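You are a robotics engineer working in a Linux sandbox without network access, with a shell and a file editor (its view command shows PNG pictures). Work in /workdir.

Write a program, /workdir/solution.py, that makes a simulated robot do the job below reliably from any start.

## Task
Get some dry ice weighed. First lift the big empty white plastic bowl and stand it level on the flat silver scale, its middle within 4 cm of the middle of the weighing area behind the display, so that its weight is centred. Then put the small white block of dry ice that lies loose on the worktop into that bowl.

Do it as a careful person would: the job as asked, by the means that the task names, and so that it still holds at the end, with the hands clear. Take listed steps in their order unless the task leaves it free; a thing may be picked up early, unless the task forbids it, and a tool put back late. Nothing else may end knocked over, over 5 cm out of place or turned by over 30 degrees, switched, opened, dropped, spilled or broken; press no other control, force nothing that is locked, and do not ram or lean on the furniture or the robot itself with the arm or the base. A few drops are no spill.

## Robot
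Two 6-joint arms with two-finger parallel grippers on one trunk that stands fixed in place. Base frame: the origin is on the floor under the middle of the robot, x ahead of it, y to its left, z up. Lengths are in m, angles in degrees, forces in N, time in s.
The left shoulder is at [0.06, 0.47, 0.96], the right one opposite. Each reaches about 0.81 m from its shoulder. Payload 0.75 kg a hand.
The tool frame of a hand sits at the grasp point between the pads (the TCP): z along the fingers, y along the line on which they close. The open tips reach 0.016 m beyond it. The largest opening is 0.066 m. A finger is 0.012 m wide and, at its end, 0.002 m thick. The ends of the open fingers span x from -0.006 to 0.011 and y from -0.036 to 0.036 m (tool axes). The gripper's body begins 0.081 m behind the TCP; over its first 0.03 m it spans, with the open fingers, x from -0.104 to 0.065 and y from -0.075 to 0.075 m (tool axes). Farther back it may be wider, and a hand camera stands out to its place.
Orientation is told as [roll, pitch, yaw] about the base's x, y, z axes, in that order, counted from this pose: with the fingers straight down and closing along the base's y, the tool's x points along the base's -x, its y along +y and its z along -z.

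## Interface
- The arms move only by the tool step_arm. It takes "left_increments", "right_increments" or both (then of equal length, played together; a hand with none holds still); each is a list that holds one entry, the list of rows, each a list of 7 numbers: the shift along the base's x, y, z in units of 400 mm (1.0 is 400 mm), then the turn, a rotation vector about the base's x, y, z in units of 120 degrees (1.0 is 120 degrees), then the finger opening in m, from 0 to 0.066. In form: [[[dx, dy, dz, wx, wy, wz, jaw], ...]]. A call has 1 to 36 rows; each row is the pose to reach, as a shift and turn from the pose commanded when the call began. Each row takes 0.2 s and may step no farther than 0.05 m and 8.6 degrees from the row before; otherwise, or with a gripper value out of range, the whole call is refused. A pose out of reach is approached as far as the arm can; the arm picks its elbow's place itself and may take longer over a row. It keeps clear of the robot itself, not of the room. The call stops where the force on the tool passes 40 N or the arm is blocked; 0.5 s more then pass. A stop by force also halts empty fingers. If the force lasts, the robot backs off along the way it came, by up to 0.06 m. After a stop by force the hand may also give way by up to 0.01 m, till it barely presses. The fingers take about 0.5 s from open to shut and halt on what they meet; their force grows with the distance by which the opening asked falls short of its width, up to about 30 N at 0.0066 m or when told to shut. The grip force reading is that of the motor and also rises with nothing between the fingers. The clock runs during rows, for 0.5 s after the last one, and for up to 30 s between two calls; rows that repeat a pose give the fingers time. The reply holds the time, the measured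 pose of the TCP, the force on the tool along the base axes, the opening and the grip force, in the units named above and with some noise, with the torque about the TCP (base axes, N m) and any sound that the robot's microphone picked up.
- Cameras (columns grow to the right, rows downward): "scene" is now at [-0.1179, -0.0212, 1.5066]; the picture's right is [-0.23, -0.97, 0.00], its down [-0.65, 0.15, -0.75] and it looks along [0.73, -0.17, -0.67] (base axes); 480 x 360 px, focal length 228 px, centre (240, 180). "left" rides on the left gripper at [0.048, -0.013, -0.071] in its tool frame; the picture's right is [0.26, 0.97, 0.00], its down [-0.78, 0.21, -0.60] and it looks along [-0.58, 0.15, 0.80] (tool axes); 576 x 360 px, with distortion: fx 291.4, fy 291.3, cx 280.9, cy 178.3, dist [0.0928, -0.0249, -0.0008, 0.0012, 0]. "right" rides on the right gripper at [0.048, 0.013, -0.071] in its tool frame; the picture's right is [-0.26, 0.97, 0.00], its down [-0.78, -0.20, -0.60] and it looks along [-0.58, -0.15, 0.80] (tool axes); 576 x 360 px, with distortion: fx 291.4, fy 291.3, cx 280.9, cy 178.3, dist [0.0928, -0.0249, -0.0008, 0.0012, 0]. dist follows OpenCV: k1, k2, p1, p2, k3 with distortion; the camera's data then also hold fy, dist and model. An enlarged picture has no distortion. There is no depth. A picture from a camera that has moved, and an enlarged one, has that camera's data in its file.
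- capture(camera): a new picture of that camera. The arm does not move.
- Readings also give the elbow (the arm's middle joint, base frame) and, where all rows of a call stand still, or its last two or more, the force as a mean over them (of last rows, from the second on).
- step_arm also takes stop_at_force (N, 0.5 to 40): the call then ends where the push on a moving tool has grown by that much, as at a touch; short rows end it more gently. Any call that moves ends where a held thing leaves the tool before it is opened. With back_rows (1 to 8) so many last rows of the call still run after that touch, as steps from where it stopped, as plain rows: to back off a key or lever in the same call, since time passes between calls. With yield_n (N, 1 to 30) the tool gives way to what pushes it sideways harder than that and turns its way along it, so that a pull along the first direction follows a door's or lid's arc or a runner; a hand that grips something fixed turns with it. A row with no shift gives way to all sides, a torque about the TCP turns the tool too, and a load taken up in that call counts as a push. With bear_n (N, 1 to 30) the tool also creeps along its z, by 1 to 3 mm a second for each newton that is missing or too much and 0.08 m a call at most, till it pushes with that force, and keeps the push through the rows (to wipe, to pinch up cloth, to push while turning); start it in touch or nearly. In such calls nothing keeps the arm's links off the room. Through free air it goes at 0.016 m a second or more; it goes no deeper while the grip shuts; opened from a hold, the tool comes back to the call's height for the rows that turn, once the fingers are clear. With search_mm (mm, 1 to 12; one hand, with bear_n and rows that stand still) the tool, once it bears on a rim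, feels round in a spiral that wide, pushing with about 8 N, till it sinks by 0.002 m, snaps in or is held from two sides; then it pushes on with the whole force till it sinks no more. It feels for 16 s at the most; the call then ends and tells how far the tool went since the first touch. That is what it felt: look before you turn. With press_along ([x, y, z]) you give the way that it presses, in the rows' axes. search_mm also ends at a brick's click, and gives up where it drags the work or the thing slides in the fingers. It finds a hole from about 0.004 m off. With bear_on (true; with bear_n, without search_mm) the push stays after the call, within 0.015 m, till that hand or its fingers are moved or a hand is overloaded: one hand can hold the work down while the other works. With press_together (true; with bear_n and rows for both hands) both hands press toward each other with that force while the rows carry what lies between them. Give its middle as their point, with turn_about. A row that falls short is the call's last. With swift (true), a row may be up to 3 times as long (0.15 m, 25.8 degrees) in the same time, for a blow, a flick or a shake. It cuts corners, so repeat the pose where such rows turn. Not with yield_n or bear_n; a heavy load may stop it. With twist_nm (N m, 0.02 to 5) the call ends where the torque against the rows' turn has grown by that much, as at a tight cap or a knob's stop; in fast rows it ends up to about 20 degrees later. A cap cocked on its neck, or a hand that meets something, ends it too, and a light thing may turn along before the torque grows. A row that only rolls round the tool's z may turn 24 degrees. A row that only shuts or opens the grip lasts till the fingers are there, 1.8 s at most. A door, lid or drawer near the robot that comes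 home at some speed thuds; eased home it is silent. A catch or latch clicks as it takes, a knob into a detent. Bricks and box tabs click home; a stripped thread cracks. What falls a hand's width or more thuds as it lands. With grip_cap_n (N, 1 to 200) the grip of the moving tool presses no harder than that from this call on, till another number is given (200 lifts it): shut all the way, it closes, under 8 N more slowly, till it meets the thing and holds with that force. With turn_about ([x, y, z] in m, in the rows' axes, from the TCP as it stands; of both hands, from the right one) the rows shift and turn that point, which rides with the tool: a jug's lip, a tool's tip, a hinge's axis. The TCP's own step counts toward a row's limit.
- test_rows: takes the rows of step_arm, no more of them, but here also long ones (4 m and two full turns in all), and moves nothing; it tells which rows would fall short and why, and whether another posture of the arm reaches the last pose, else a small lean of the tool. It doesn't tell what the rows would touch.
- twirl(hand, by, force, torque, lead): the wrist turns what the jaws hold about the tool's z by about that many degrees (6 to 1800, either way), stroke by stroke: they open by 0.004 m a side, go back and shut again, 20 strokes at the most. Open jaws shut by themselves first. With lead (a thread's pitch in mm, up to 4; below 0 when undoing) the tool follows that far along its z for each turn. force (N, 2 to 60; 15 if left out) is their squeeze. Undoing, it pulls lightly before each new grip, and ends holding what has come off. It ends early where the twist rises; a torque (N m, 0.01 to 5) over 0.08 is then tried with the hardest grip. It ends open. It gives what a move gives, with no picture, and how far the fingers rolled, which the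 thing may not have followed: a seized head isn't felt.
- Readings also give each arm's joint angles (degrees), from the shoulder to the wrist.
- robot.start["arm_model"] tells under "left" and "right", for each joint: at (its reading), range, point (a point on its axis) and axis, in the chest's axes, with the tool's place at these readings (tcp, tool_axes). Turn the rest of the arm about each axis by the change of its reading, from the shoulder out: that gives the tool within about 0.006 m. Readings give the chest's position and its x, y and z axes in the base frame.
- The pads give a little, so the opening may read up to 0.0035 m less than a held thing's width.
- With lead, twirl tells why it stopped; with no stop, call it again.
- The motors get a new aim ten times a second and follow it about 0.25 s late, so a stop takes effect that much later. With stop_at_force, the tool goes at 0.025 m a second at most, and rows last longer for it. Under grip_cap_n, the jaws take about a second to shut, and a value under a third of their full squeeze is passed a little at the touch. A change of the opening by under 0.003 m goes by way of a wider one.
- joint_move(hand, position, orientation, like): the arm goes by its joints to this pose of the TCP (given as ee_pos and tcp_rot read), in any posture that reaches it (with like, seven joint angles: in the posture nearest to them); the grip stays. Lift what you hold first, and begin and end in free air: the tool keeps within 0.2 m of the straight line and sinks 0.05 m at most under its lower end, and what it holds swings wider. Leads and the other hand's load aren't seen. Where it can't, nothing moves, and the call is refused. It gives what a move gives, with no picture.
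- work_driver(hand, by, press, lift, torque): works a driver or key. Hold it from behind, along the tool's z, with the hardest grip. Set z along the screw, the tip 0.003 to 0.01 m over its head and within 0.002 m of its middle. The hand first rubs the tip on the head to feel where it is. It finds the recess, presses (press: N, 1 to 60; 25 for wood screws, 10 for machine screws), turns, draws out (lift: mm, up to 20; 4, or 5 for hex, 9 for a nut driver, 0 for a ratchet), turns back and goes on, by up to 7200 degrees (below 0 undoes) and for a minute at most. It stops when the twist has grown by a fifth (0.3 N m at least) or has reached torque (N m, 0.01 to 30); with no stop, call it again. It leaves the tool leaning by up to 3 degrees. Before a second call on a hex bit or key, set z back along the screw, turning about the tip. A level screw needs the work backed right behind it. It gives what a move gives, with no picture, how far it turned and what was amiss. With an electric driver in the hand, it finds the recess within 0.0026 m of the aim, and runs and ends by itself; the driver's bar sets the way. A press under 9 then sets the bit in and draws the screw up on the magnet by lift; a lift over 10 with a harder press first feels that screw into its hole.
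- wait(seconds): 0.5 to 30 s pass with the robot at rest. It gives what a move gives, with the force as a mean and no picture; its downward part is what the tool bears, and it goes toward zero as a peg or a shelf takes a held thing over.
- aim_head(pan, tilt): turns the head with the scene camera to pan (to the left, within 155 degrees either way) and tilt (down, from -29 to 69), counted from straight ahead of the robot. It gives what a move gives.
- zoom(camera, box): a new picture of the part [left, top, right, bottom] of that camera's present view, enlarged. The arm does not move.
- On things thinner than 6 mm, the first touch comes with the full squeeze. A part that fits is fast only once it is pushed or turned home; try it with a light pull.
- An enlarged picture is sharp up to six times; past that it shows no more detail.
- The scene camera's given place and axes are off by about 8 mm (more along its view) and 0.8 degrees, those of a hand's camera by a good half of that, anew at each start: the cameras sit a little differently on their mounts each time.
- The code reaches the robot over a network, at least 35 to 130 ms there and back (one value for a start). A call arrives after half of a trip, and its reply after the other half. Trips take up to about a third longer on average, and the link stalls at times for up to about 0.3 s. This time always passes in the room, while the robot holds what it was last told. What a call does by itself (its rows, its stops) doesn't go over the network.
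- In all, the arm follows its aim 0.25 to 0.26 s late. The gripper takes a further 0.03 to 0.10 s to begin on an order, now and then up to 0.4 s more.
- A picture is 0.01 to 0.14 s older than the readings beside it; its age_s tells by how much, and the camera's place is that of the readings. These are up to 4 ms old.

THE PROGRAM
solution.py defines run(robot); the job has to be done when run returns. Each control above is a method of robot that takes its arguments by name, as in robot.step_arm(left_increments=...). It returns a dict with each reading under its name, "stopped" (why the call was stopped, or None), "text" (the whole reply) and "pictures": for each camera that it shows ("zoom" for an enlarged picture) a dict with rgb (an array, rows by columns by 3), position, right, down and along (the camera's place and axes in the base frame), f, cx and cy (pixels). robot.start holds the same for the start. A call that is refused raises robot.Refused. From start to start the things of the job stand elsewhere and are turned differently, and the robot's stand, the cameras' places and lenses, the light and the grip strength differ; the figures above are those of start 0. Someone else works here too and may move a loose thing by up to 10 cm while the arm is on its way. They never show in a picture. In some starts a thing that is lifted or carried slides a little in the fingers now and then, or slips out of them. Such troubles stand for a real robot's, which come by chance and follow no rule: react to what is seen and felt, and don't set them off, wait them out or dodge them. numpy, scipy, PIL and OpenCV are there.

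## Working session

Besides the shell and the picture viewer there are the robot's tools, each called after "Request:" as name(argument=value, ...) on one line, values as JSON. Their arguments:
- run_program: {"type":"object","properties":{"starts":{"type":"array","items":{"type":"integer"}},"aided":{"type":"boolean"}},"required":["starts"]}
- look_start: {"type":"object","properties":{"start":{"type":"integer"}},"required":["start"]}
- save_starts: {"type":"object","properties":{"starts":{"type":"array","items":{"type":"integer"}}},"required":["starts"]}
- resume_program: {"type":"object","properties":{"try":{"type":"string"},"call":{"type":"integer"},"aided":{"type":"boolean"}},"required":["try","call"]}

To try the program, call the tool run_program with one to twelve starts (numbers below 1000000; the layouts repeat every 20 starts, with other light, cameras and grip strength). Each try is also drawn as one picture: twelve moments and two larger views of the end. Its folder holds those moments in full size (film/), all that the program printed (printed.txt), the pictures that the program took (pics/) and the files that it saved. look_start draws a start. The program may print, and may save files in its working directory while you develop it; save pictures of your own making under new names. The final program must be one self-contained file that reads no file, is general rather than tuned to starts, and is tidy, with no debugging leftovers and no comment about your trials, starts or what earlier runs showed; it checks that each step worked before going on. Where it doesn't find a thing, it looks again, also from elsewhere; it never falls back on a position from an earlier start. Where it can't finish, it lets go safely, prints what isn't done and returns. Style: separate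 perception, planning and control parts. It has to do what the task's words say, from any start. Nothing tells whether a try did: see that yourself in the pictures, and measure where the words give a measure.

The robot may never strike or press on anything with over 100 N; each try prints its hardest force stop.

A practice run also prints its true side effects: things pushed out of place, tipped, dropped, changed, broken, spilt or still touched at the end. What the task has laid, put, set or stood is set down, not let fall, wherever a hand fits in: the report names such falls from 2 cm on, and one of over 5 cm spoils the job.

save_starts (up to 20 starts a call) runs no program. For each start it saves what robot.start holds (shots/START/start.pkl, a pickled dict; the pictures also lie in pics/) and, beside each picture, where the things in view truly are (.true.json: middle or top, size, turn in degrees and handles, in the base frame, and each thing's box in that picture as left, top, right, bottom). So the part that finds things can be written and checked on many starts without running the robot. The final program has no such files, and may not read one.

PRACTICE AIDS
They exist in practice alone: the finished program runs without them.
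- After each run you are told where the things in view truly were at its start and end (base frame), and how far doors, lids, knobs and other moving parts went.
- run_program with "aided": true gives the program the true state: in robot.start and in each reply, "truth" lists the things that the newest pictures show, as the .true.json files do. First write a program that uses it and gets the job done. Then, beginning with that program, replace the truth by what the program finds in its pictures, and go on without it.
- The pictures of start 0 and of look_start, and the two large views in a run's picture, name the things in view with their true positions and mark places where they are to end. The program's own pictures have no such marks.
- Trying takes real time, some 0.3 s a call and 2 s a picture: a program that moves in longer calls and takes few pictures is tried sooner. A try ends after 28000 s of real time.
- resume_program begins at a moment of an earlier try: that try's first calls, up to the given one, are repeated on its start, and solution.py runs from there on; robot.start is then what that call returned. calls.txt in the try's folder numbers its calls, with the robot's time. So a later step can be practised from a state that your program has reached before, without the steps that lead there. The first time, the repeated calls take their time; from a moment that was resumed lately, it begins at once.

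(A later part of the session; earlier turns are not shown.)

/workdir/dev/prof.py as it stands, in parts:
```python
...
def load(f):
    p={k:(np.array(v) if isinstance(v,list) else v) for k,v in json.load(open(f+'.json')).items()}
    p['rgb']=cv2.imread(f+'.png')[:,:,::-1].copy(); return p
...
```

View /workdir/view/a.jpg

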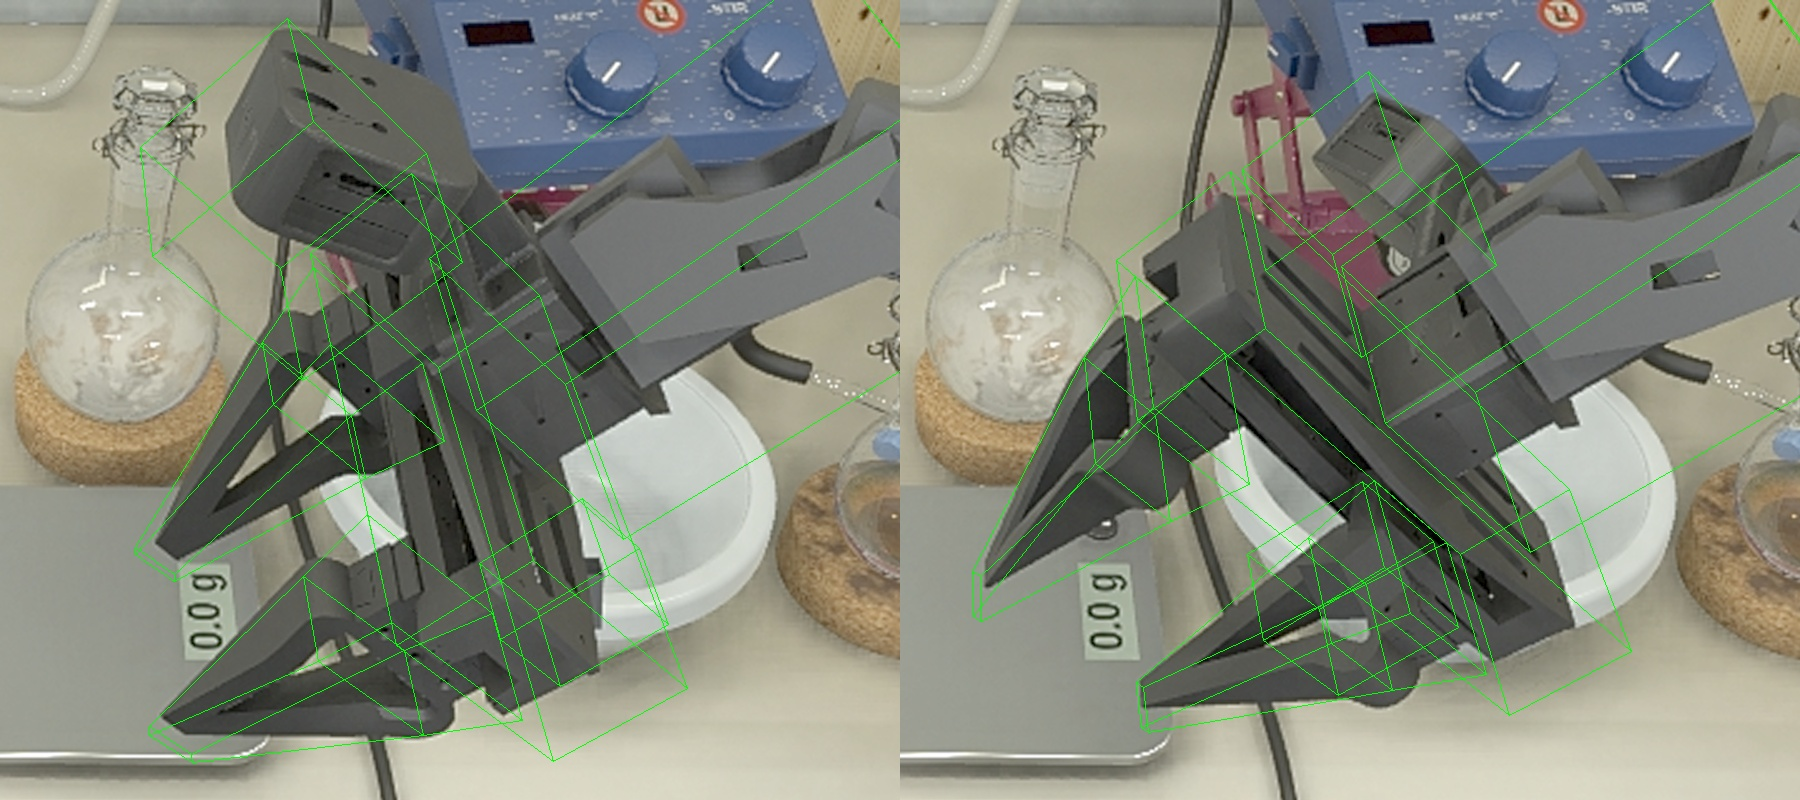

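```bash
cd /workdir; mkdir -p parts; cat > parts/10_geometry.py <<'E'
"""Stand the white bowl on the scale, then put the block of dry ice into it.

The program looks, decides what is still to do, does that one step and looks
again. The head camera finds the things; the hand cameras guide the last
centimetres, since the arms' readings are some degrees off.

Parts: shapes and geometry, perception, planning, control, the job.
"""
import itertools
from dataclasses import dataclass

import cv2
import numpy as np
from scipy import ndimage, optimize
from scipy.spatial.transform import Rotation

# =============================================================================
# Shapes and geometry (m, degrees)
# =============================================================================

UP = np.array([0.0, 0.0, 1.0])
WORKTOP_Z = 0.90

# The bowl's circles as (radius, height over its foot).
BOWL_FOOT = (0.062, 0.0)
BOWL_KNEE = (0.076, 0.016)
BOWL_INNER_EDGE = (0.0885, 0.067)
BOWL_SHOULDER = (0.099, 0.0685)
BOWL_SKIRT = (0.1035, 0.057)
BOWL_RADIUS = BOWL_SKIRT[0]
BOWL_HEIGHT = 0.070
BOWL_FLOOR = 0.003

SCALE_SIZE = np.array([0.22, 0.17, 0.019])
PAN_OFFSET = 0.018          # from the scale's middle, away from the display
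ICE_SIZE = np.array([0.036, 0.021, 0.021])

TIP_REACH = 0.016           # of the fingers beyond the TCP
WRIST_TO_TCP = 0.20
FULL_OPENING = 0.066
FINGERS_DOWN = np.diag([-1.0, 1.0, -1.0])


def unit(v):
    return v / max(np.linalg.norm(v), 1e-12)


def heading_vector(heading):
    return np.array([np.cos(np.radians(heading)), np.sin(np.radians(heading)), 0.0])


def heading_of(v):
    return float(np.degrees(np.arctan2(v[1], v[0])))


def turn(axis, angle):
    return Rotation.from_rotvec(unit(np.asarray(axis, float)) * angle, degrees=True).as_matrix()


def turn_between(a, b):
    """The smallest rotation that takes direction a to direction b."""
    axis = np.cross(a, b)
    return turn(axis, np.degrees(np.arctan2(np.linalg.norm(axis), a @ b)))


def angle_between(a, b):
    return float(np.degrees(np.arccos(np.clip(unit(a) @ unit(b), -1, 1))))


def flat_distance(a, b):
    return float(np.linalg.norm((a - b)[:2]))


@dataclass(frozen=True)
class Pose:
    """A place and its axes (the columns of R)."""
    p: np.ndarray
    R: np.ndarray

    @property
    def z(self):
        return self.R[:, 2]

    def __matmul__(self, other):
        return Pose(self.p + self.R @ other.p, self.R @ other.R)

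    def inverse(self):
        return Pose(-self.R.T @ self.p, self.R.T)

    def to_world(self, points):
        return self.p + np.asarray(points) @ self.R.T

    def to_local(self, points):
        return (np.asarray(points) - self.p) @ self.R

    def shifted(self, shift):
        return Pose(self.p + shift, self.R)

    def backed(self, distance):
        return self.shifted(-distance * self.z)

    def turn_to(self, other):
        return Rotation.from_matrix(other.R @ self.R.T).as_rotvec(degrees=True)

    def toward(self, other, share):
        part = Rotation.from_rotvec(share * self.turn_to(other), degrees=True).as_matrix()
        return Pose(self.p + share * (other.p - self.p), part @ self.R)


def standing(x, y, z=WORKTOP_Z, yaw=0.0):
    """The pose of a level thing; a thing's origin is the middle of its foot."""
    return Pose(np.array([x, y, z], float), turn(UP, yaw))


def pan_middle(scale):
    """The scale's x axis points from the display to the weighing area."""
    return scale.to_world([PAN_OFFSET, 0.0, SCALE_SIZE[2]])


def poses_along(waypoints, step, angle_step):
    """Evenly spaced poses after the first waypoint, through all the others."""
    poses = []
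    for a, b in zip(waypoints, waypoints[1:]):
        count = int(np.ceil(max(np.linalg.norm(b.p - a.p) / step,
                                np.linalg.norm(a.turn_to(b)) / angle_step, 1)))
        poses += [a.toward(b, k / count) for k in range(1, count + 1)]
    return poses

E
cat > dev/kin.py <<'E'
class ArmModel:
    """Reach and wrist limits of one arm."""

    def __init__(self, start, name):
        model = start["arm_model"][name]
        points = np.array(model["point"]) + start["chest position"]
        self.name = name
        self.shoulder = points[1]
        self.upper = np.linalg.norm(points[3] - points[1])
        self.fore = np.linalg.norm(points[5] - points[3])
        self.max_bend = model["range"][5][1]
        self.max_roll = model["range"][6][1]

    def posture(self, pose):
        """Spare reach, the wrist's place, and its swivel, bend and roll."""
        wrist = pose.p - WRIST_TO_TCP * pose.z
        span = wrist - self.shoulder
        length = np.linalg.norm(span)
        cosine = (self.fore ** 2 + length ** 2 - self.upper ** 2) / (2 * self.fore * length)
        slope = angle_between(UP, span) + np.degrees(np.arccos(np.clip(cosine, -1, 1)))
        forearm = turn(UP, heading_of(span)) @ turn([0, 1, 0], slope)
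        m = forearm.T @ pose.R
        swivel, bend, roll = np.degrees([np.arctan2(m[1, 2], m[0, 2]), np.arccos(np.clip(m[2, 2], -1, 1)),
                                         np.arctan2(m[2, 1], -m[2, 0])])
        return self.upper + self.fore - length, swivel, bend, roll
E
cat > dev/t.py <<'E'
exec(open('parts/10_geometry.py').read()); exec(open('dev/kin.py').read())
import pickle,time
s=pickle.load(open('shots/0/start.pkl','rb'))
A=ArmModel(s,'right')
def P(p,r): return Pose(np.array(p),Rotation.from_euler('xyz',r,degrees=True).as_matrix()@FINGERS_DOWN)
print(A.upper,A.fore,A.posture(P([0.279, -0.2616, 0.9615],[-0.3, -44.8, 10.5])),'[66.3, -21.5, 0.0, 143.2, -55.8, 45.1, 92.4]')
print(A.posture(P(s['right_ee_pos'],s['right_tcp_rot'])),s['right_joint angles'])
t=time.time()
q=P([0.279, -0.2616, 0.9615],[-0.3, -44.8, 10.5])
for i in range(1000): A.posture(q)
print(time.time()-t)
E
python3 dev/t.py; grep -h "joints allow" runs/002_start0/printed.txt | cut -c1-100 | tail -2
```

```text
0.30582983830882166 0.29996646479231637 (np.float64(0.3593628651630344), np.float64(-55.749553632646375), np.float64(45.22217688695701), np.float64(92.52480428139057)) [66.3, -21.5, 0.0, 143.2, -55.8, 45.1, 92.4]
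(np.float64(0.04645830903103865), np.float64(-0.085291276359795), np.float64(112.75635573341064), np.float64(59.76722647612522)) [59.6, 11.4, 0.0, 56.4, 0.0, 112.8, 59.7]
0.04082155227661133
text "clock: 2.2\nleft_ee_pos: [0.3005, 0.4703, 1.1579]\nleft_tcp_rot: [-0.1, 0.3, 0.0]\nleft_contac
right joints allow a turn about the tool's z of [180.0, -170.0]
```

```bash
cd /workdir; cat > parts/30_planning.py <<'E'

# =============================================================================
# Planning
# =============================================================================

RIM_PINCH = (0.095, 0.062)      # where the fingers' middle line crosses the rim
RIM_LEAN = 33.0                 # the outer fingertip then props the bowl's wall
RIM_DEPTH = 0.024
RIM_OPENING = 0.052
RIM_STANDOFF = 0.085
BOWL_CARRY_Z = WORKTOP_Z + SCALE_SIZE[2] + 0.020
BOWL_STRIDE = 0.06
ICE_STANDOFF = 0.09
TIP_GAP = 0.004
CLUTTER_HEIGHT = 0.21
TRAVEL_Z = 1.13
SPARE_REACH = 0.018


class ArmModel:
    """The reach and the wrist's limits of one arm."""

    def __init__(self, start, name):
        model = start["arm_model"][name]
        points = np.array(model["point"]) + start["chest position"]
        self.name = name
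        self.side = 1 if name == "left" else -1
        self.shoulder = points[1]
        self.upper = np.linalg.norm(points[3] - points[1])
        self.fore = np.linalg.norm(points[5] - points[3])
        self.max_bend = model["range"][5][1]
        self.max_roll = model["range"][6][1]
        self.rest = Pose(np.array([0.21, 0.44 * self.side, 1.17]), FINGERS_DOWN)

    def posture(self, pose):
        """The spare reach, and the swivel, bend and roll of the wrist."""
        span = pose.p - WRIST_TO_TCP * pose.z - self.shoulder
        length = np.linalg.norm(span)
        cosine = (self.fore ** 2 + length ** 2 - self.upper ** 2) / (2 * self.fore * length)
        slope = angle_between(UP, span) + np.degrees(np.arccos(np.clip(cosine, -1, 1)))
        m = (turn(UP, heading_of(span)) @ turn([0, 1, 0], slope)).T @ pose.R
        swivel, roll = np.degrees(np.arctan2([m[1, 2], m[2, 1]], [m[0, 2], -m[2, 0]]))
        return self.upper + self.fore - length, swivel, angle_between(UP, m[:, 2]), roll

    def spare(self, pose):
        """The reach left over at this pose; below zero if it can't be taken."""
        spare, swivel, bend, roll = self.posture(pose)
        usable = abs(swivel) < 90 and 12 < bend < self.max_bend - 4 and abs(roll) < self.max_roll - 20
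        return spare if usable else -1.0

    def leaned_into_reach(self, pose):
        """The pose with its fingers pointing just as far outward as the reach asks."""
        axis = np.cross(pose.p - self.shoulder, UP)
        for lean in range(0, 50, 3):
            leaned = Pose(pose.p, turn(axis, lean) @ pose.R)
            if self.spare(leaned) >= SPARE_REACH:
                return leaned
        return pose

    def unwound(self, a, b):
        """Waypoints from a to b on which the wrist rolls the way that its stops allow."""
        roll = self.posture(b)[3] - self.posture(a)[3]
        if abs(roll) < 120:
            return [b]
        start = Pose(a.p, a.R @ turn(UP, roll / 2))
        end = Pose(b.p, b.R @ turn(UP, -roll / 2))
        return [self.leaned_into_reach(start.toward(end, 0.5)), b]


def hand_outline(opening):
    """Points on the hand's surface in its tool frame, without the fingertips."""
    def block(near, far, count):
        shares = np.array(list(itertools.product(*(np.linspace(0, 1, n) for n in count))))
        shares = shares[((shares == 0) | (shares == 1)).any(axis=1)]
        u, v, w = shares.T[:, :, None]
        x0, x1, y0, y1, z = ((1 - w) * np.array(near) + w * np.array(far)).T
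        return np.column_stack([x0 + u[:, 0] * (x1 - x0), y0 + v[:, 0] * (y1 - y0), z])

    half = opening / 2
    finger = np.vstack([
        block((-0.009, 0.012, half, half + 0.009, -0.002), (-0.02, 0.02, half, half + 0.028, -0.05), (3, 2, 5)),
        block((-0.02, 0.02, half, half + 0.028, -0.06), (-0.02, 0.022, half, half + 0.03, -0.074), (3, 3, 2))])
    rail = block((-0.025, 0.033, -0.075, 0.075, -0.078), (-0.025, 0.033, -0.075, 0.075, -0.11), (4, 10, 2))
    camera = block((0.044, 0.066, -0.026, 0.026, -0.067), (0.044, 0.066, -0.026, 0.026, -0.1), (2, 4, 2))
    bracket = block((-0.106, -0.06, -0.022, 0.022, -0.083), (-0.11, -0.06, -0.022, 0.022, -0.13), (4, 3, 3))
    wrist = block((-0.03, 0.03, -0.03, 0.03, -0.13), (-0.03, 0.03, -0.03, 0.03, -0.23), (3, 3, 4))
    return np.vstack([finger, finger * [1, -1, 1], rail, camera, bracket, wrist])


def distance_to_bowl(bowl, points):
    local = bowl.to_local(points)
    section = np.column_stack([np.hypot(local[:, 0], local[:, 1]), local[:, 2]])
    profile = np.array([BOWL_FOOT, BOWL_KNEE, BOWL_INNER_EDGE, BOWL_SHOULDER, BOWL_SKIRT])
    distances = []
    for a, b in zip(profile, profile[1:]):
        share = np.clip((section - a) @ (b - a) / ((b - a) @ (b - a)), 0, 1)
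        distances.append(np.linalg.norm(section - a - share[:, None] * (b - a), axis=1))
    return np.min(distances, axis=0) - 0.003


def distance_to_scale(scale, points):
    beyond = np.abs(scale.to_local(points) - [0, 0, SCALE_SIZE[2] / 2]) - SCALE_SIZE / 2
    return np.linalg.norm(np.maximum(beyond, 0), axis=1) + np.minimum(beyond.max(axis=1), 0)


@dataclass
class Obstacles:
    """What a hand has to keep clear of."""
    clutter: "Clutter"
    scale: Pose
    bowl: Pose = None

    def clearance(self, poses, outline):
        points = np.vstack([pose.to_world(outline) for pose in poses])
        height = points[:, 2] - WORKTOP_Z
        distances = [height + 0.01, distance_to_scale(self.scale, points) + 0.005,
                     np.maximum(self.clutter.distance(points), height - CLUTTER_HEIGHT)]
        if self.bowl is not None:
            distances.append(distance_to_bowl(self.bowl, points))
        return float(np.min(distances))


def merit(spare, clearance):
    """Reach and room count up to a comfortable margin; a lack of either counts heavily."""
    return (min(spare, 0.04) + 4 * min(spare - SPARE_REACH, 0)
            + 2 * min(clearance, 0.03) + 4 * min(clearance - 0.012, 0))


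def rim_grip(bowl, heading, side):
    """The hand's pose on the rim, from which the bowl's middle lies toward heading."""
    along = heading_vector(heading)
    inward = unit(along - (along @ bowl.z) * bowl.z)
    sine, cosine = np.sin(np.radians(RIM_LEAN)), np.cos(np.radians(RIM_LEAN))
    z = inward * sine - bowl.z * cosine
    y = side * (inward * cosine + bowl.z * sine)
    pinch = bowl.p - RIM_PINCH[0] * inward + RIM_PINCH[1] * bowl.z
    return Pose(pinch + RIM_DEPTH * z, np.column_stack([np.cross(y, z), y, z]))


def bowl_goal(scale, clutter):
    """The middle of the weighing area, eased a little away from anything close."""
    middle = pan_middle(scale)
    shifts = [np.zeros(3)] + [0.01 * heading_vector(heading) for heading in range(0, 360, 30)]
    return middle + max(shifts, key=lambda shift: min(clutter.distance([middle + shift])[0], BOWL_RADIUS + 0.03)
                        - 0.3 * np.linalg.norm(shift))


def bowl_route(start, goal, clutter):
    """Stations for the bowl's middle: round the clutter, and always over the worktop."""
    start, goal = (np.array([*point[:2], BOWL_CARRY_Z]) for point in (start, goal))

    def stations(corners, stride):
        waypoints = [Pose(point, np.eye(3)) for point in (start, *corners, goal)]
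        return np.array([pose.p for pose in poses_along(waypoints, stride, 90)])

    def worth(corners):
        points = stations(corners, 0.01)
        room = np.minimum(clutter.distance(points) - BOWL_RADIUS, 0.035)
        footing = np.minimum(points[:, 0] - clutter.front_edge - BOWL_FOOT[0] - 0.015, 0)
        return 2 * room.mean() + room.min() + 3 * footing.min() - 0.001 * len(points)

    routes = [[]]
    if flat_distance(start, goal) > 0.08:
        for x, first, last in itertools.product(goal[0] - np.arange(0, 0.16, 0.015), (0.05, 0.25), (0.7, 0.9)):
            routes.append([np.array([x, start[1] + share * (goal[1] - start[1]), BOWL_CARRY_Z])
                           for share in (first, last)])
    return [start, *stations(max(routes, key=worth), BOWL_STRIDE)]


@dataclass
class BowlPlan:
    arm: ArmModel
    stations: list      # level poses of the carried bowl, x from the hand to its middle
    goal: np.ndarray

    @property
    def heading(self):
        return heading_of(self.stations[0].R[:, 0])


def plan_bowl(arms, bowl, scale, clutter):
    """Choose the arm, the place on the rim and how the hand swings round on the way."""
    goal = bowl_goal(scale, clutter)
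    route = bowl_route(bowl.p, goal, clutter)
    obstacles, outline = Obstacles(clutter, scale), hand_outline(RIM_OPENING)
    best, best_worth = None, -np.inf
    for arm, first, last in itertools.product(arms, range(-75, 76, 15), range(-90, 91, 15)):
        stations = [standing(*point, yaw) for point, yaw in zip(route, np.linspace(first, last, len(route)))]
        grip = rim_grip(bowl, first, arm.side)
        poses = [grip.backed(RIM_STANDOFF), grip] + [rim_grip(s, heading_of(s.R[:, 0]), arm.side) for s in stations]
        poses.append(poses[-1].backed(RIM_STANDOFF))
        spare = min(arm.spare(pose) for pose in poses)
        if spare < 0.005:
            continue
        worth = (merit(spare, obstacles.clearance(poses, outline))
                 - 1e-4 * abs(first) - 1.5e-4 * abs(last - first))
        if worth > best_worth:
            best, best_worth = BowlPlan(arm, stations, goal), worth
    return best


@dataclass
class IcePlan:
    arm: ArmModel
    quarter: int        # the fingers close across the block's width (even) or length (odd)
    pitch: float
    roll: float
    clearance: float = 0.0

    @property
    def width(self):
        return ICE_SIZE[0 if self.quarter % 2 else 1]

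    @property
    def opening(self):
        return min(self.width + 0.032, FULL_OPENING)

    def grip(self, ice):
        """The hand's pose on the block, with the fingertips just over what it lies on."""
        R = (ice.R @ turn(UP, 90 * self.quarter) @ turn([0, 1, 0], self.pitch)
             @ turn([1, 0, 0], self.roll) @ FINGERS_DOWN)
        tips = np.array([[x, y * self.opening / 2, TIP_REACH] for x in (-0.005, 0.009) for y in (-1, 1)])
        p = ice.p - R @ [0.001, 0.0, 0.006]
        p[2] = ice.p[2] + TIP_GAP - (tips @ R.T)[:, 2].min()
        return Pose(p, R)


def plan_ice_pick(arms, ice, obstacles):
    """Choose the arm and the lean of the hand that leave the most room."""
    best, best_worth = None, -np.inf
    for arm, quarter, pitch, roll in itertools.product(arms, range(4), range(-42, 43, 7), (0, -8, 8)):
        plan = IcePlan(arm, quarter, pitch, roll)
        grip = plan.grip(ice)
        poses = [grip.backed(distance) for distance in np.linspace(0, ICE_STANDOFF, 4)]
        spare = min(arm.spare(pose) for pose in poses)
        if spare < 0.005:
            continue
        plan.clearance = obstacles.clearance(poses, hand_outline(plan.opening))
        worth = (merit(spare, plan.clearance) - 3e-4 * abs(pitch) - 2e-3 * abs(roll)
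                 - 0.02 * (quarter % 2) - 4e-5 * abs(arm.posture(grip)[3]))
        if worth > best_worth:
            best, best_worth = plan, worth
    return best


def plan_ice_release(arm, grip, ice, obstacles):
    """The hand's poses over the rim and on the bowl's floor, with the block nearly level."""
    bowl = obstacles.bowl
    held = grip.inverse() @ ice
    upright = Pose(grip.p, turn_between(grip.z, -UP) @ grip.R)
    lean = angle_between(grip.z, -UP)
    outward = unit((bowl.p - arm.shoulder) * [1, 1, 0])
    outline = hand_outline(ICE_SIZE[0] + 0.014)
    corners = held.to_world([[x * ICE_SIZE[0] / 2, y * ICE_SIZE[1] / 2, 0] for x in (-1, 1) for y in (-1, 1)])
    best, best_worth = None, -np.inf
    for offset, yaw, share, extra in itertools.product((0, -0.015, -0.028), range(-180, 180, 20),
                                                       (0, 0.35, 0.7), (0, 7, 14)):
        R = turn(np.cross(outward, UP), extra) @ turn(UP, yaw) @ grip.toward(upright, share).R
        p = bowl.p + offset * outward - R @ held.p
        p[2] = bowl.p[2] + BOWL_FLOOR - (corners @ R.T)[:, 2].min()
        release = Pose(p, R)
        spare = arm.spare(release)
        if spare < 0.005:
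            continue
        over = arm.leaned_into_reach(release.shifted((BOWL_HEIGHT + 0.022) * UP))
        spare = min(spare, arm.spare(over) + 0.02, arm.spare(over.toward(release, 0.5)) + 0.01)
        clearance = obstacles.clearance([over.toward(release, s) for s in (0, 0.5, 0.8, 1)], outline)
        worth = (merit(spare, clearance) - 8e-4 * (share * lean + extra) - 0.25 * abs(offset)
                 - 1e-4 * abs(arm.posture(release)[3] - arm.posture(grip)[3]))
        if worth > best_worth:
            best, best_worth = (over, release), worth
    return best

E
cat > parts/40_control.py <<'E'

# =============================================================================
# Control
# =============================================================================

ROW_SHIFT, ROW_TURN, MAX_ROWS = 0.4, 120.0, 36
BRISK, CAREFUL, SLOW = 0.035, 0.018, 0.008      # m a row
SAG = 0.011                                     # by which a rising arm trails its aim


class Hand:
    """Moves one hand. Its soft joints trail the aim, so it corrects by the readings."""

    def __init__(self, robot, name):
        self.robot = robot
        self.name = name
        self.arm = ArmModel(robot.start, name)
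        self._read(robot.start)
        self.aim = self.pose
        self.jaw = self.width

    def _read(self, reply):
        angles = Rotation.from_euler("xyz", reply[f"{self.name}_tcp_rot"], degrees=True)
        self.pose = Pose(np.array(reply[f"{self.name}_ee_pos"]), angles.as_matrix() @ FINGERS_DOWN)
        self.width = reply[f"{self.name}_width"]
        self.force = np.array(reply[f"{self.name}_contact_force"])

    def _play(self, poses, **options):
        """Send the poses as rows. Returns why the robot stopped short, if it did."""
        for first in range(0, len(poses), MAX_ROWS):
            batch = poses[first:first + MAX_ROWS]
            rows = [[*map(float, (pose.p - self.aim.p) / ROW_SHIFT),
                     *map(float, self.aim.turn_to(pose) / ROW_TURN), float(self.jaw)] for pose in batch]
            reply = self.robot.step_arm(**{f"{self.name}_increments": [rows]}, **options)
            self._read(reply)
            self.aim = self.pose if reply["stopped"] else batch[-1]
            if reply["stopped"]:
                return reply["stopped"]
        return None

    def go(self, *waypoints, speed=BRISK, **options):
        """Aim through the waypoints, without correcting."""
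        path = [self.aim]
        for waypoint in waypoints:
            path += self.arm.unwound(path[-1], waypoint)
        return self._play(poses_along(path, speed, 7.5), **options)

    def nudge(self, target, speed=CAREFUL, **options):
        """Move the aim by what the hand still lacks to be at the target."""
        aim = Pose(self.aim.p + target.p - self.pose.p, target.R @ self.pose.R.T @ self.aim.R)
        return self._play(poses_along([self.aim, aim], speed, 5), **options)

    def settle(self, target, tolerance=0.003, tries=3):
        """Nudge until the readings are at the target."""
        for _ in range(tries):
            if np.linalg.norm(target.p - self.pose.p) < tolerance:
                break
            stopped = self.nudge(target)
            if stopped:
                return stopped
        return None

    def set_jaw(self, opening):
        self.jaw = float(np.clip(opening, 0, FULL_OPENING))
        return self._play([self.aim] * 3)

E
cat > dev/collect.py <<'E'

import pickle, json
LOG=[]
class Rec:
    def __init__(s,r): s.r=r; s.start=r.start; s.last=r.start; s.read=dict(r.start); s.tag=''; s.T={}
    def __getattr__(s,n):
        def f(**kw):
            o=getattr(s.r,n)(**kw); s.last=o; s.read.update({k:v for k,v in o.items() if k not in('pictures','text','truth')})
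            for t in o.get('truth',[]): s.T[t['name']]=t
            for c,p in o['pictures'].items():
                LOG.append(dict(tag=s.tag,cam=kw.get('camera'),kind=c,pic={k:(cv2.imencode('.png',v)[1] if k=='rgb' else v) for k,v in p.items()},read={k:v for k,v in s.read.items() if k not in('pictures','text','truth','arm_model')},truth=o.get('truth')))
            if n=='step_arm':
                h='left' if 'left_increments' in kw else 'right'; T={t['name']:t for t in o['truth']}
                w=lambda n:(T[n]['centre'],T[n]['tilt']) if n in T else None
                print(s.tag,h[0],o['clock'],o[h+'_ee_pos'],o[h+'_tcp_rot'],'Fz',o[h+'_contact_force'][2],'w',o[h+'_width'],o[h+'_grasp_force'],'B',w('cooling bowl'),'I',w('dry ice lump'),o['stopped'] or '',o.get('sound',''),[k for k in o if 'left' not in k and 'right' not in k and k not in('stopped','text','clock','pictures','truth','chest position','chest axes','head pan, tilt')])
            return o
        return f
class Clutter:
    def __init__(s,B):
        s.c=[(B[0]+0.095,B[1]+0.19,0.056),(B[0]-0.015,B[1]-0.18,0.056),(B[0]+0.22,B[1]+0.42,0.056),(B[0]+0.17,B[1],0.07)]
        s.front_edge=B[0]-0.175
    def distance(s,P):
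        P=np.asarray(P); return np.min([np.hypot(P[:,0]-x,P[:,1]-y)-r for x,y,r in s.c],axis=0)
def proj(pic,P):
    d=np.asarray(P)-pic['position']; z=d@pic['along']
    return np.stack([pic['cx']+pic['f']*(d@pic['right'])/z,pic['cy']+pic['f']*(d@pic['down'])/z],-1)
def zoomat(robot,pic,P,half):
    u=proj(pic,P); hw=max(40,half*pic['f']/((P-pic['position'])@pic['along']))
    u=np.clip(u,[hw,hw*.75],[480-hw,360-hw*.75])
    return robot.zoom(camera='scene',box=[int(u[0]-hw),int(u[1]-hw*.75),int(u[0]+hw),int(u[1]+hw*.75)])
def run(robot):
    robot=Rec(robot)
    try: job(robot)
    finally: pickle.dump(LOG,open('log.pkl','wb'))
def job(robot):
    H={n:Hand(robot,n) for n in('left','right')}; arms=[h.arm for h in H.values()]
    for h in H.values(): h.go(h.arm.rest)
    robot.aim_head(pan=0,tilt=45)
    robot.tag='overview'; pic=robot.capture(camera='scene')['pictures']['scene']
    T=robot.T
    tb=lambda: standing(*T['cooling bowl']['centre'][:2],T['cooling bowl']['centre'][2]-0.035)
    ti=lambda: standing(*T['dry ice lump']['centre'][:2],T['dry ice lump']['centre'][2]-0.011,T['dry ice lump']['yaw'])
    pan=T['digital scale pan']['top']; scale=standing(pan[0],pan[1]-0.018,yaw=90); bowl=tb(); ice=ti(); clutter=Clutter(bowl.p)
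    robot.tag='tile'
    for y in(-0.2,0.23): zoomat(robot,pic,np.array([0.46,y,0.92]),0.28)
    robot.tag='zbowl'; zoomat(robot,pic,bowl.p+[0,0,0.04],0.17)
    robot.tag='zscale'; zoomat(robot,pic,scale.p,0.17)
    robot.tag='zice'; zoomat(robot,pic,ice.p,0.05)
    plan=plan_bowl(arms,bowl,scale,clutter); h=H[plan.arm.name]; side=plan.arm.side
    print('plan',plan.arm.name,[(s.p.round(3).tolist(),round(heading_of(s.R[:,0]))) for s in plan.stations])
    g=rim_grip(bowl,plan.heading,side); pre=g.backed(RIM_STANDOFF); h.jaw=FULL_OPENING
    robot.tag='bowl_pre'; h.go(Pose(pre.p*[1,1,0]+[-0.02,0,1.1],pre.R),pre); robot.capture(camera=h.name)
    robot.tag='bowl_mid'; h.jaw=RIM_OPENING; g=rim_grip(tb(),plan.heading,side); h.nudge(g.backed(0.045)); robot.capture(camera=h.name)
    robot.tag='bowl_at'; h.nudge(g,speed=SLOW); h.settle(g); robot.capture(camera=h.name)
    robot.tag='bowl_shut'; h.set_jaw(0)
    for k,s in enumerate(plan.stations):
        robot.tag='carry%d'%k
        q=rim_grip(s,heading_of(s.R[:,0]),side); st=h.go(q.shifted(SAG*UP*(1 if k==0 else .5)),speed=CAREFUL)
        if k in(0,3,len(plan.stations)-1) or st:
            robot.capture(camera=h.name); zoomat(robot,pic,s.p+[0,0,0.03],0.19)
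        if st: return
    robot.tag='lower'; h.go(q.shifted(-0.012*UP),speed=SLOW)
    st=h.go(q.shifted(-0.06*UP),speed=0.005,stop_at_force=6)
    robot.tag='open'; h.set_jaw(RIM_OPENING); h.go(h.pose.backed(0.03).shifted(SAG*UP),h.pose.backed(RIM_STANDOFF).shifted(SAG*UP),speed=CAREFUL); robot.capture(camera=h.name)
    robot.tag='park'; h.go(Pose(h.pose.p*[1,1,0]+[-0.02,0,1.12],h.pose.R),h.arm.rest)
    robot.tag='placed'; robot.capture(camera='scene'); zoomat(robot,pic,scale.p+[0,0,0.04],0.19)
    bowl=tb(); ice=ti(); obst=Obstacles(clutter,scale,bowl)
    plan=plan_ice_pick(arms,ice,obst); print('ice plan',plan.arm.name,plan.quarter,plan.pitch,plan.roll,plan.clearance)
    h=H[plan.arm.name]; g=plan.grip(ice); pre=g.backed(ICE_STANDOFF); h.jaw=FULL_OPENING
    robot.tag='ice_pre'; h.go(h.arm.leaned_into_reach(Pose(pre.p*[1,1,0]+[0,0,1.1],pre.R)),pre); robot.capture(camera=h.name)
    if flat_distance(ti().p,ice.p)>0.01:
        print('ice moved'); ice=ti(); g=plan.grip(ice); pre=g.backed(ICE_STANDOFF); h.go(pre); robot.capture(camera=h.name)
    robot.tag='ice_mid'; h.jaw=plan.opening; h.nudge(g.backed(0.04)); robot.capture(camera=h.name)
    robot.tag='ice_at'; h.nudge(g,speed=SLOW); h.settle(g); robot.capture(camera=h.name)
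    robot.tag='ice_shut'; h.set_jaw(0)
    over,rel=plan_ice_release(h.arm,g,ice,obst); print('release',rel.p,angle_between(rel.z,-UP),h.arm.posture(rel),obst.clearance([rel],hand_outline(0.05)))
    up=g.backed(0.04); top=h.arm.leaned_into_reach(Pose(g.backed(0.08).p*[1,1,0]+over.p*UP+SAG*UP,g.R))
    robot.tag='ice_lift'; st=h.go(up,top,speed=CAREFUL); robot.capture(camera=h.name)
    if st: return
    robot.tag='ice_over'; st=h.go(over.shifted(SAG*UP),speed=CAREFUL*1.5); robot.capture(camera=h.name)
    if st: return
    robot.tag='ice_down'; h.go(rel.shifted(0.012*UP),speed=CAREFUL); h.nudge(rel.shifted(-0.015*UP),speed=0.004,stop_at_force=4)
    robot.tag='ice_open'; h.set_jaw(h.width+0.016); h.go(over.shifted(SAG*UP),speed=CAREFUL); h.set_jaw(FULL_OPENING); robot.capture(camera=h.name)
    robot.tag='park'; h.go(h.arm.leaned_into_reach(h.pose.shifted(0.05*UP)),h.arm.rest)
    robot.tag='end'; robot.capture(camera='scene'); zoomat(robot,pic,scale.p+[0,0,0.04],0.19)
E
cat parts/10_geometry.py parts/30_planning.py parts/40_control.py dev/collect.py > solution.py
cat > dev/t.py <<'E'
exec(open('solution.py').read())
import time
for i in range(20):
    s=pickle.load(open(f'shots/{i}/start.pkl','rb')); T={}
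    for c in ['scene','left','right']:
        for t in json.load(open(f'shots/{i}/pics/000_{c}.true.json'))['things']: T[t['name']]=t
    arms=[ArmModel(s,n) for n in('left','right')]
    pan=T['digital scale pan']['top']; scale=standing(pan[0],pan[1]-0.018,yaw=90)
    bowl=standing(*T['cooling bowl']['centre'][:2]); ice=standing(*T['dry ice lump']['centre'][:2],0.9,T['dry ice lump']['yaw']); cl=Clutter(bowl.p)
    t=time.time(); p=plan_bowl(arms,bowl,scale,cl); t1=time.time()-t
    ob=Obstacles(cl,scale,standing(*p.goal)); t=time.time(); q=plan_ice_pick(arms,ice,ob); t2=time.time()-t
    g=q.grip(ice); t=time.time(); over,rel=plan_ice_release(q.arm,g,ice,ob); t3=time.time()-t
    print(i,p.arm.name,round(p.heading),round(heading_of(p.stations[-1].R[:,0])),len(p.stations),'lane',round(min(s.p[0] for s in p.stations)-pan[0],3),'|',q.arm.name,q.quarter,q.pitch,q.roll,round(q.clearance,3),round(q.arm.spare(g),3),'| rel',(rel.p-p.goal).round(3),round(angle_between(rel.z,-UP)),round(angle_between(over.z,-UP)),round(q.arm.spare(rel),3),round(ob.clearance([rel],hand_outline(0.05)),3),'roll',round(q.arm.posture(g)[3]),round(q.arm.posture(rel)[3]),'t %.1f %.1f %.1f'%(t1,t2,t3))
E
python3 dev/t.py
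```

```text
0 right 15 15 7 lane -0.039 | left 0 21 0 0.029 0.161 | rel [ 0.    -0.002  0.028] 6 12 0.041 0.029 roll -56 -144 t 0.4 0.2 0.5
1 right 15 15 7 lane -0.039 | left 1 -28 0 0.026 0.135 | rel [ 0.004 -0.004  0.028] 8 11 0.048 0.02 roll -8 -10 t 0.4 0.1 0.5
2 right 15 15 7 lane -0.039 | left 2 0 0 0.032 0.196 | rel [0.001 0.001 0.023] 0 0 0.093 0.027 roll -98 -103 t 0.4 0.2 0.5
3 right 15 15 7 lane -0.039 | left 0 -28 0 0.028 0.2 | rel [ 0.002 -0.005  0.031] 8 8 0.112 0.022 roll 15 17 t 0.4 0.2 0.5
4 right 0 0 7 lane -0.039 | left 0 7 0 0.031 0.105 | rel [-0.001  0.004  0.026] 13 19 0.035 0.017 roll -83 -143 t 0.4 0.2 0.5
5 right 15 15 7 lane -0.039 | left 3 -21 0 0.03 0.095 | rel [-0.016  0.017  0.027] 6 12 0.039 0.014 roll -9 5 t 0.4 0.1 0.4
6 right 0 0 7 lane -0.039 | left 0 0 0 0.032 0.073 | rel [-0.003  0.005  0.027] 14 26 0.013 0.014 roll -47 -149 t 0.4 0.2 0.3
7 right 0 0 7 lane -0.039 | left 0 0 0 0.032 0.076 | rel [-0.003  0.005  0.027] 14 26 0.013 0.015 roll -109 -150 t 0.4 0.2 0.3
8 right 0 0 7 lane -0.039 | left 0 -35 8 0.009 0.08 | rel [ 0.003 -0.008  0.035] 11 17 0.038 0.023 roll 80 21 t 0.4 0.1 0.4
9 right 15 15 7 lane -0.039 | left 2 0 0 0.032 0.109 | rel [ 0.    -0.001  0.023] 0 9 0.027 0.027 roll -13 22 t 0.4 0.2 0.5
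10 right 15 15 7 lane -0.039 | left 2 -42 0 0.013 0.038 | rel [ 0.004 -0.007  0.033] 13 21 0.029 0.018 roll 70 13 t 0.4 0.1 0.4
11 left -15 -15 7 lane -0.039 | left 1 0 0 0.015 0.11 | rel [0.001 0.001 0.023] 0 0 0.164 0.027 roll -99 -101 t 0.4 0.2 0.5
12 right 0 0 7 lane -0.039 | left 2 -28 0 0.028 0.16 | rel [ 0.001 -0.006  0.031] 8 17 0.034 0.022 roll 73 17 t 0.4 0.2 0.5
13 right 15 15 7 lane -0.039 | left 2 0 0 0.032 0.11 | rel [0.001 0.001 0.023] 0 9 0.027 0.027 roll -88 -95 t 0.4 0.2 0.6
14 right 15 15 7 lane -0.039 | left 2 28 0 0.026 0.166 | rel [-0.001 -0.003  0.03 ] 8 13 0.041 0.027 roll -74 -127 t 0.4 0.2 0.5
15 right 15 15 7 lane -0.039 | left 2 0 0 0.032 0.166 | rel [ 0.001 -0.001  0.023] 0 3 0.054 0.026 roll -18 0 t 0.4 0.2 0.4
16 right 0 0 7 lane -0.039 | left 0 -35 0 0.026 0.192 | rel [ 0.003 -0.006  0.032] 10 16 0.04 0.02 roll 92 9 t 0.4 0.2 0.4
17 right 0 0 7 lane -0.039 | left 0 0 0 0.032 0.198 | rel [-0.004  0.004  0.027] 14 20 0.041 0.014 roll 69 147 t 0.4 0.2 0.4
18 right 15 15 7 lane -0.039 | left 2 0 0 0.032 0.109 | rel [-0.001  0.003  0.024] 7 16 0.023 0.02 roll -88 -96 t 0.4 0.2 0.4
19 right 0 0 7 lane -0.039 | left 0 0 0 0.032 0.097 | rel [-0.009  0.014  0.025] 7 16 0.028 0.013 roll -5 -5 t 0.4 0.2 0.4
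```

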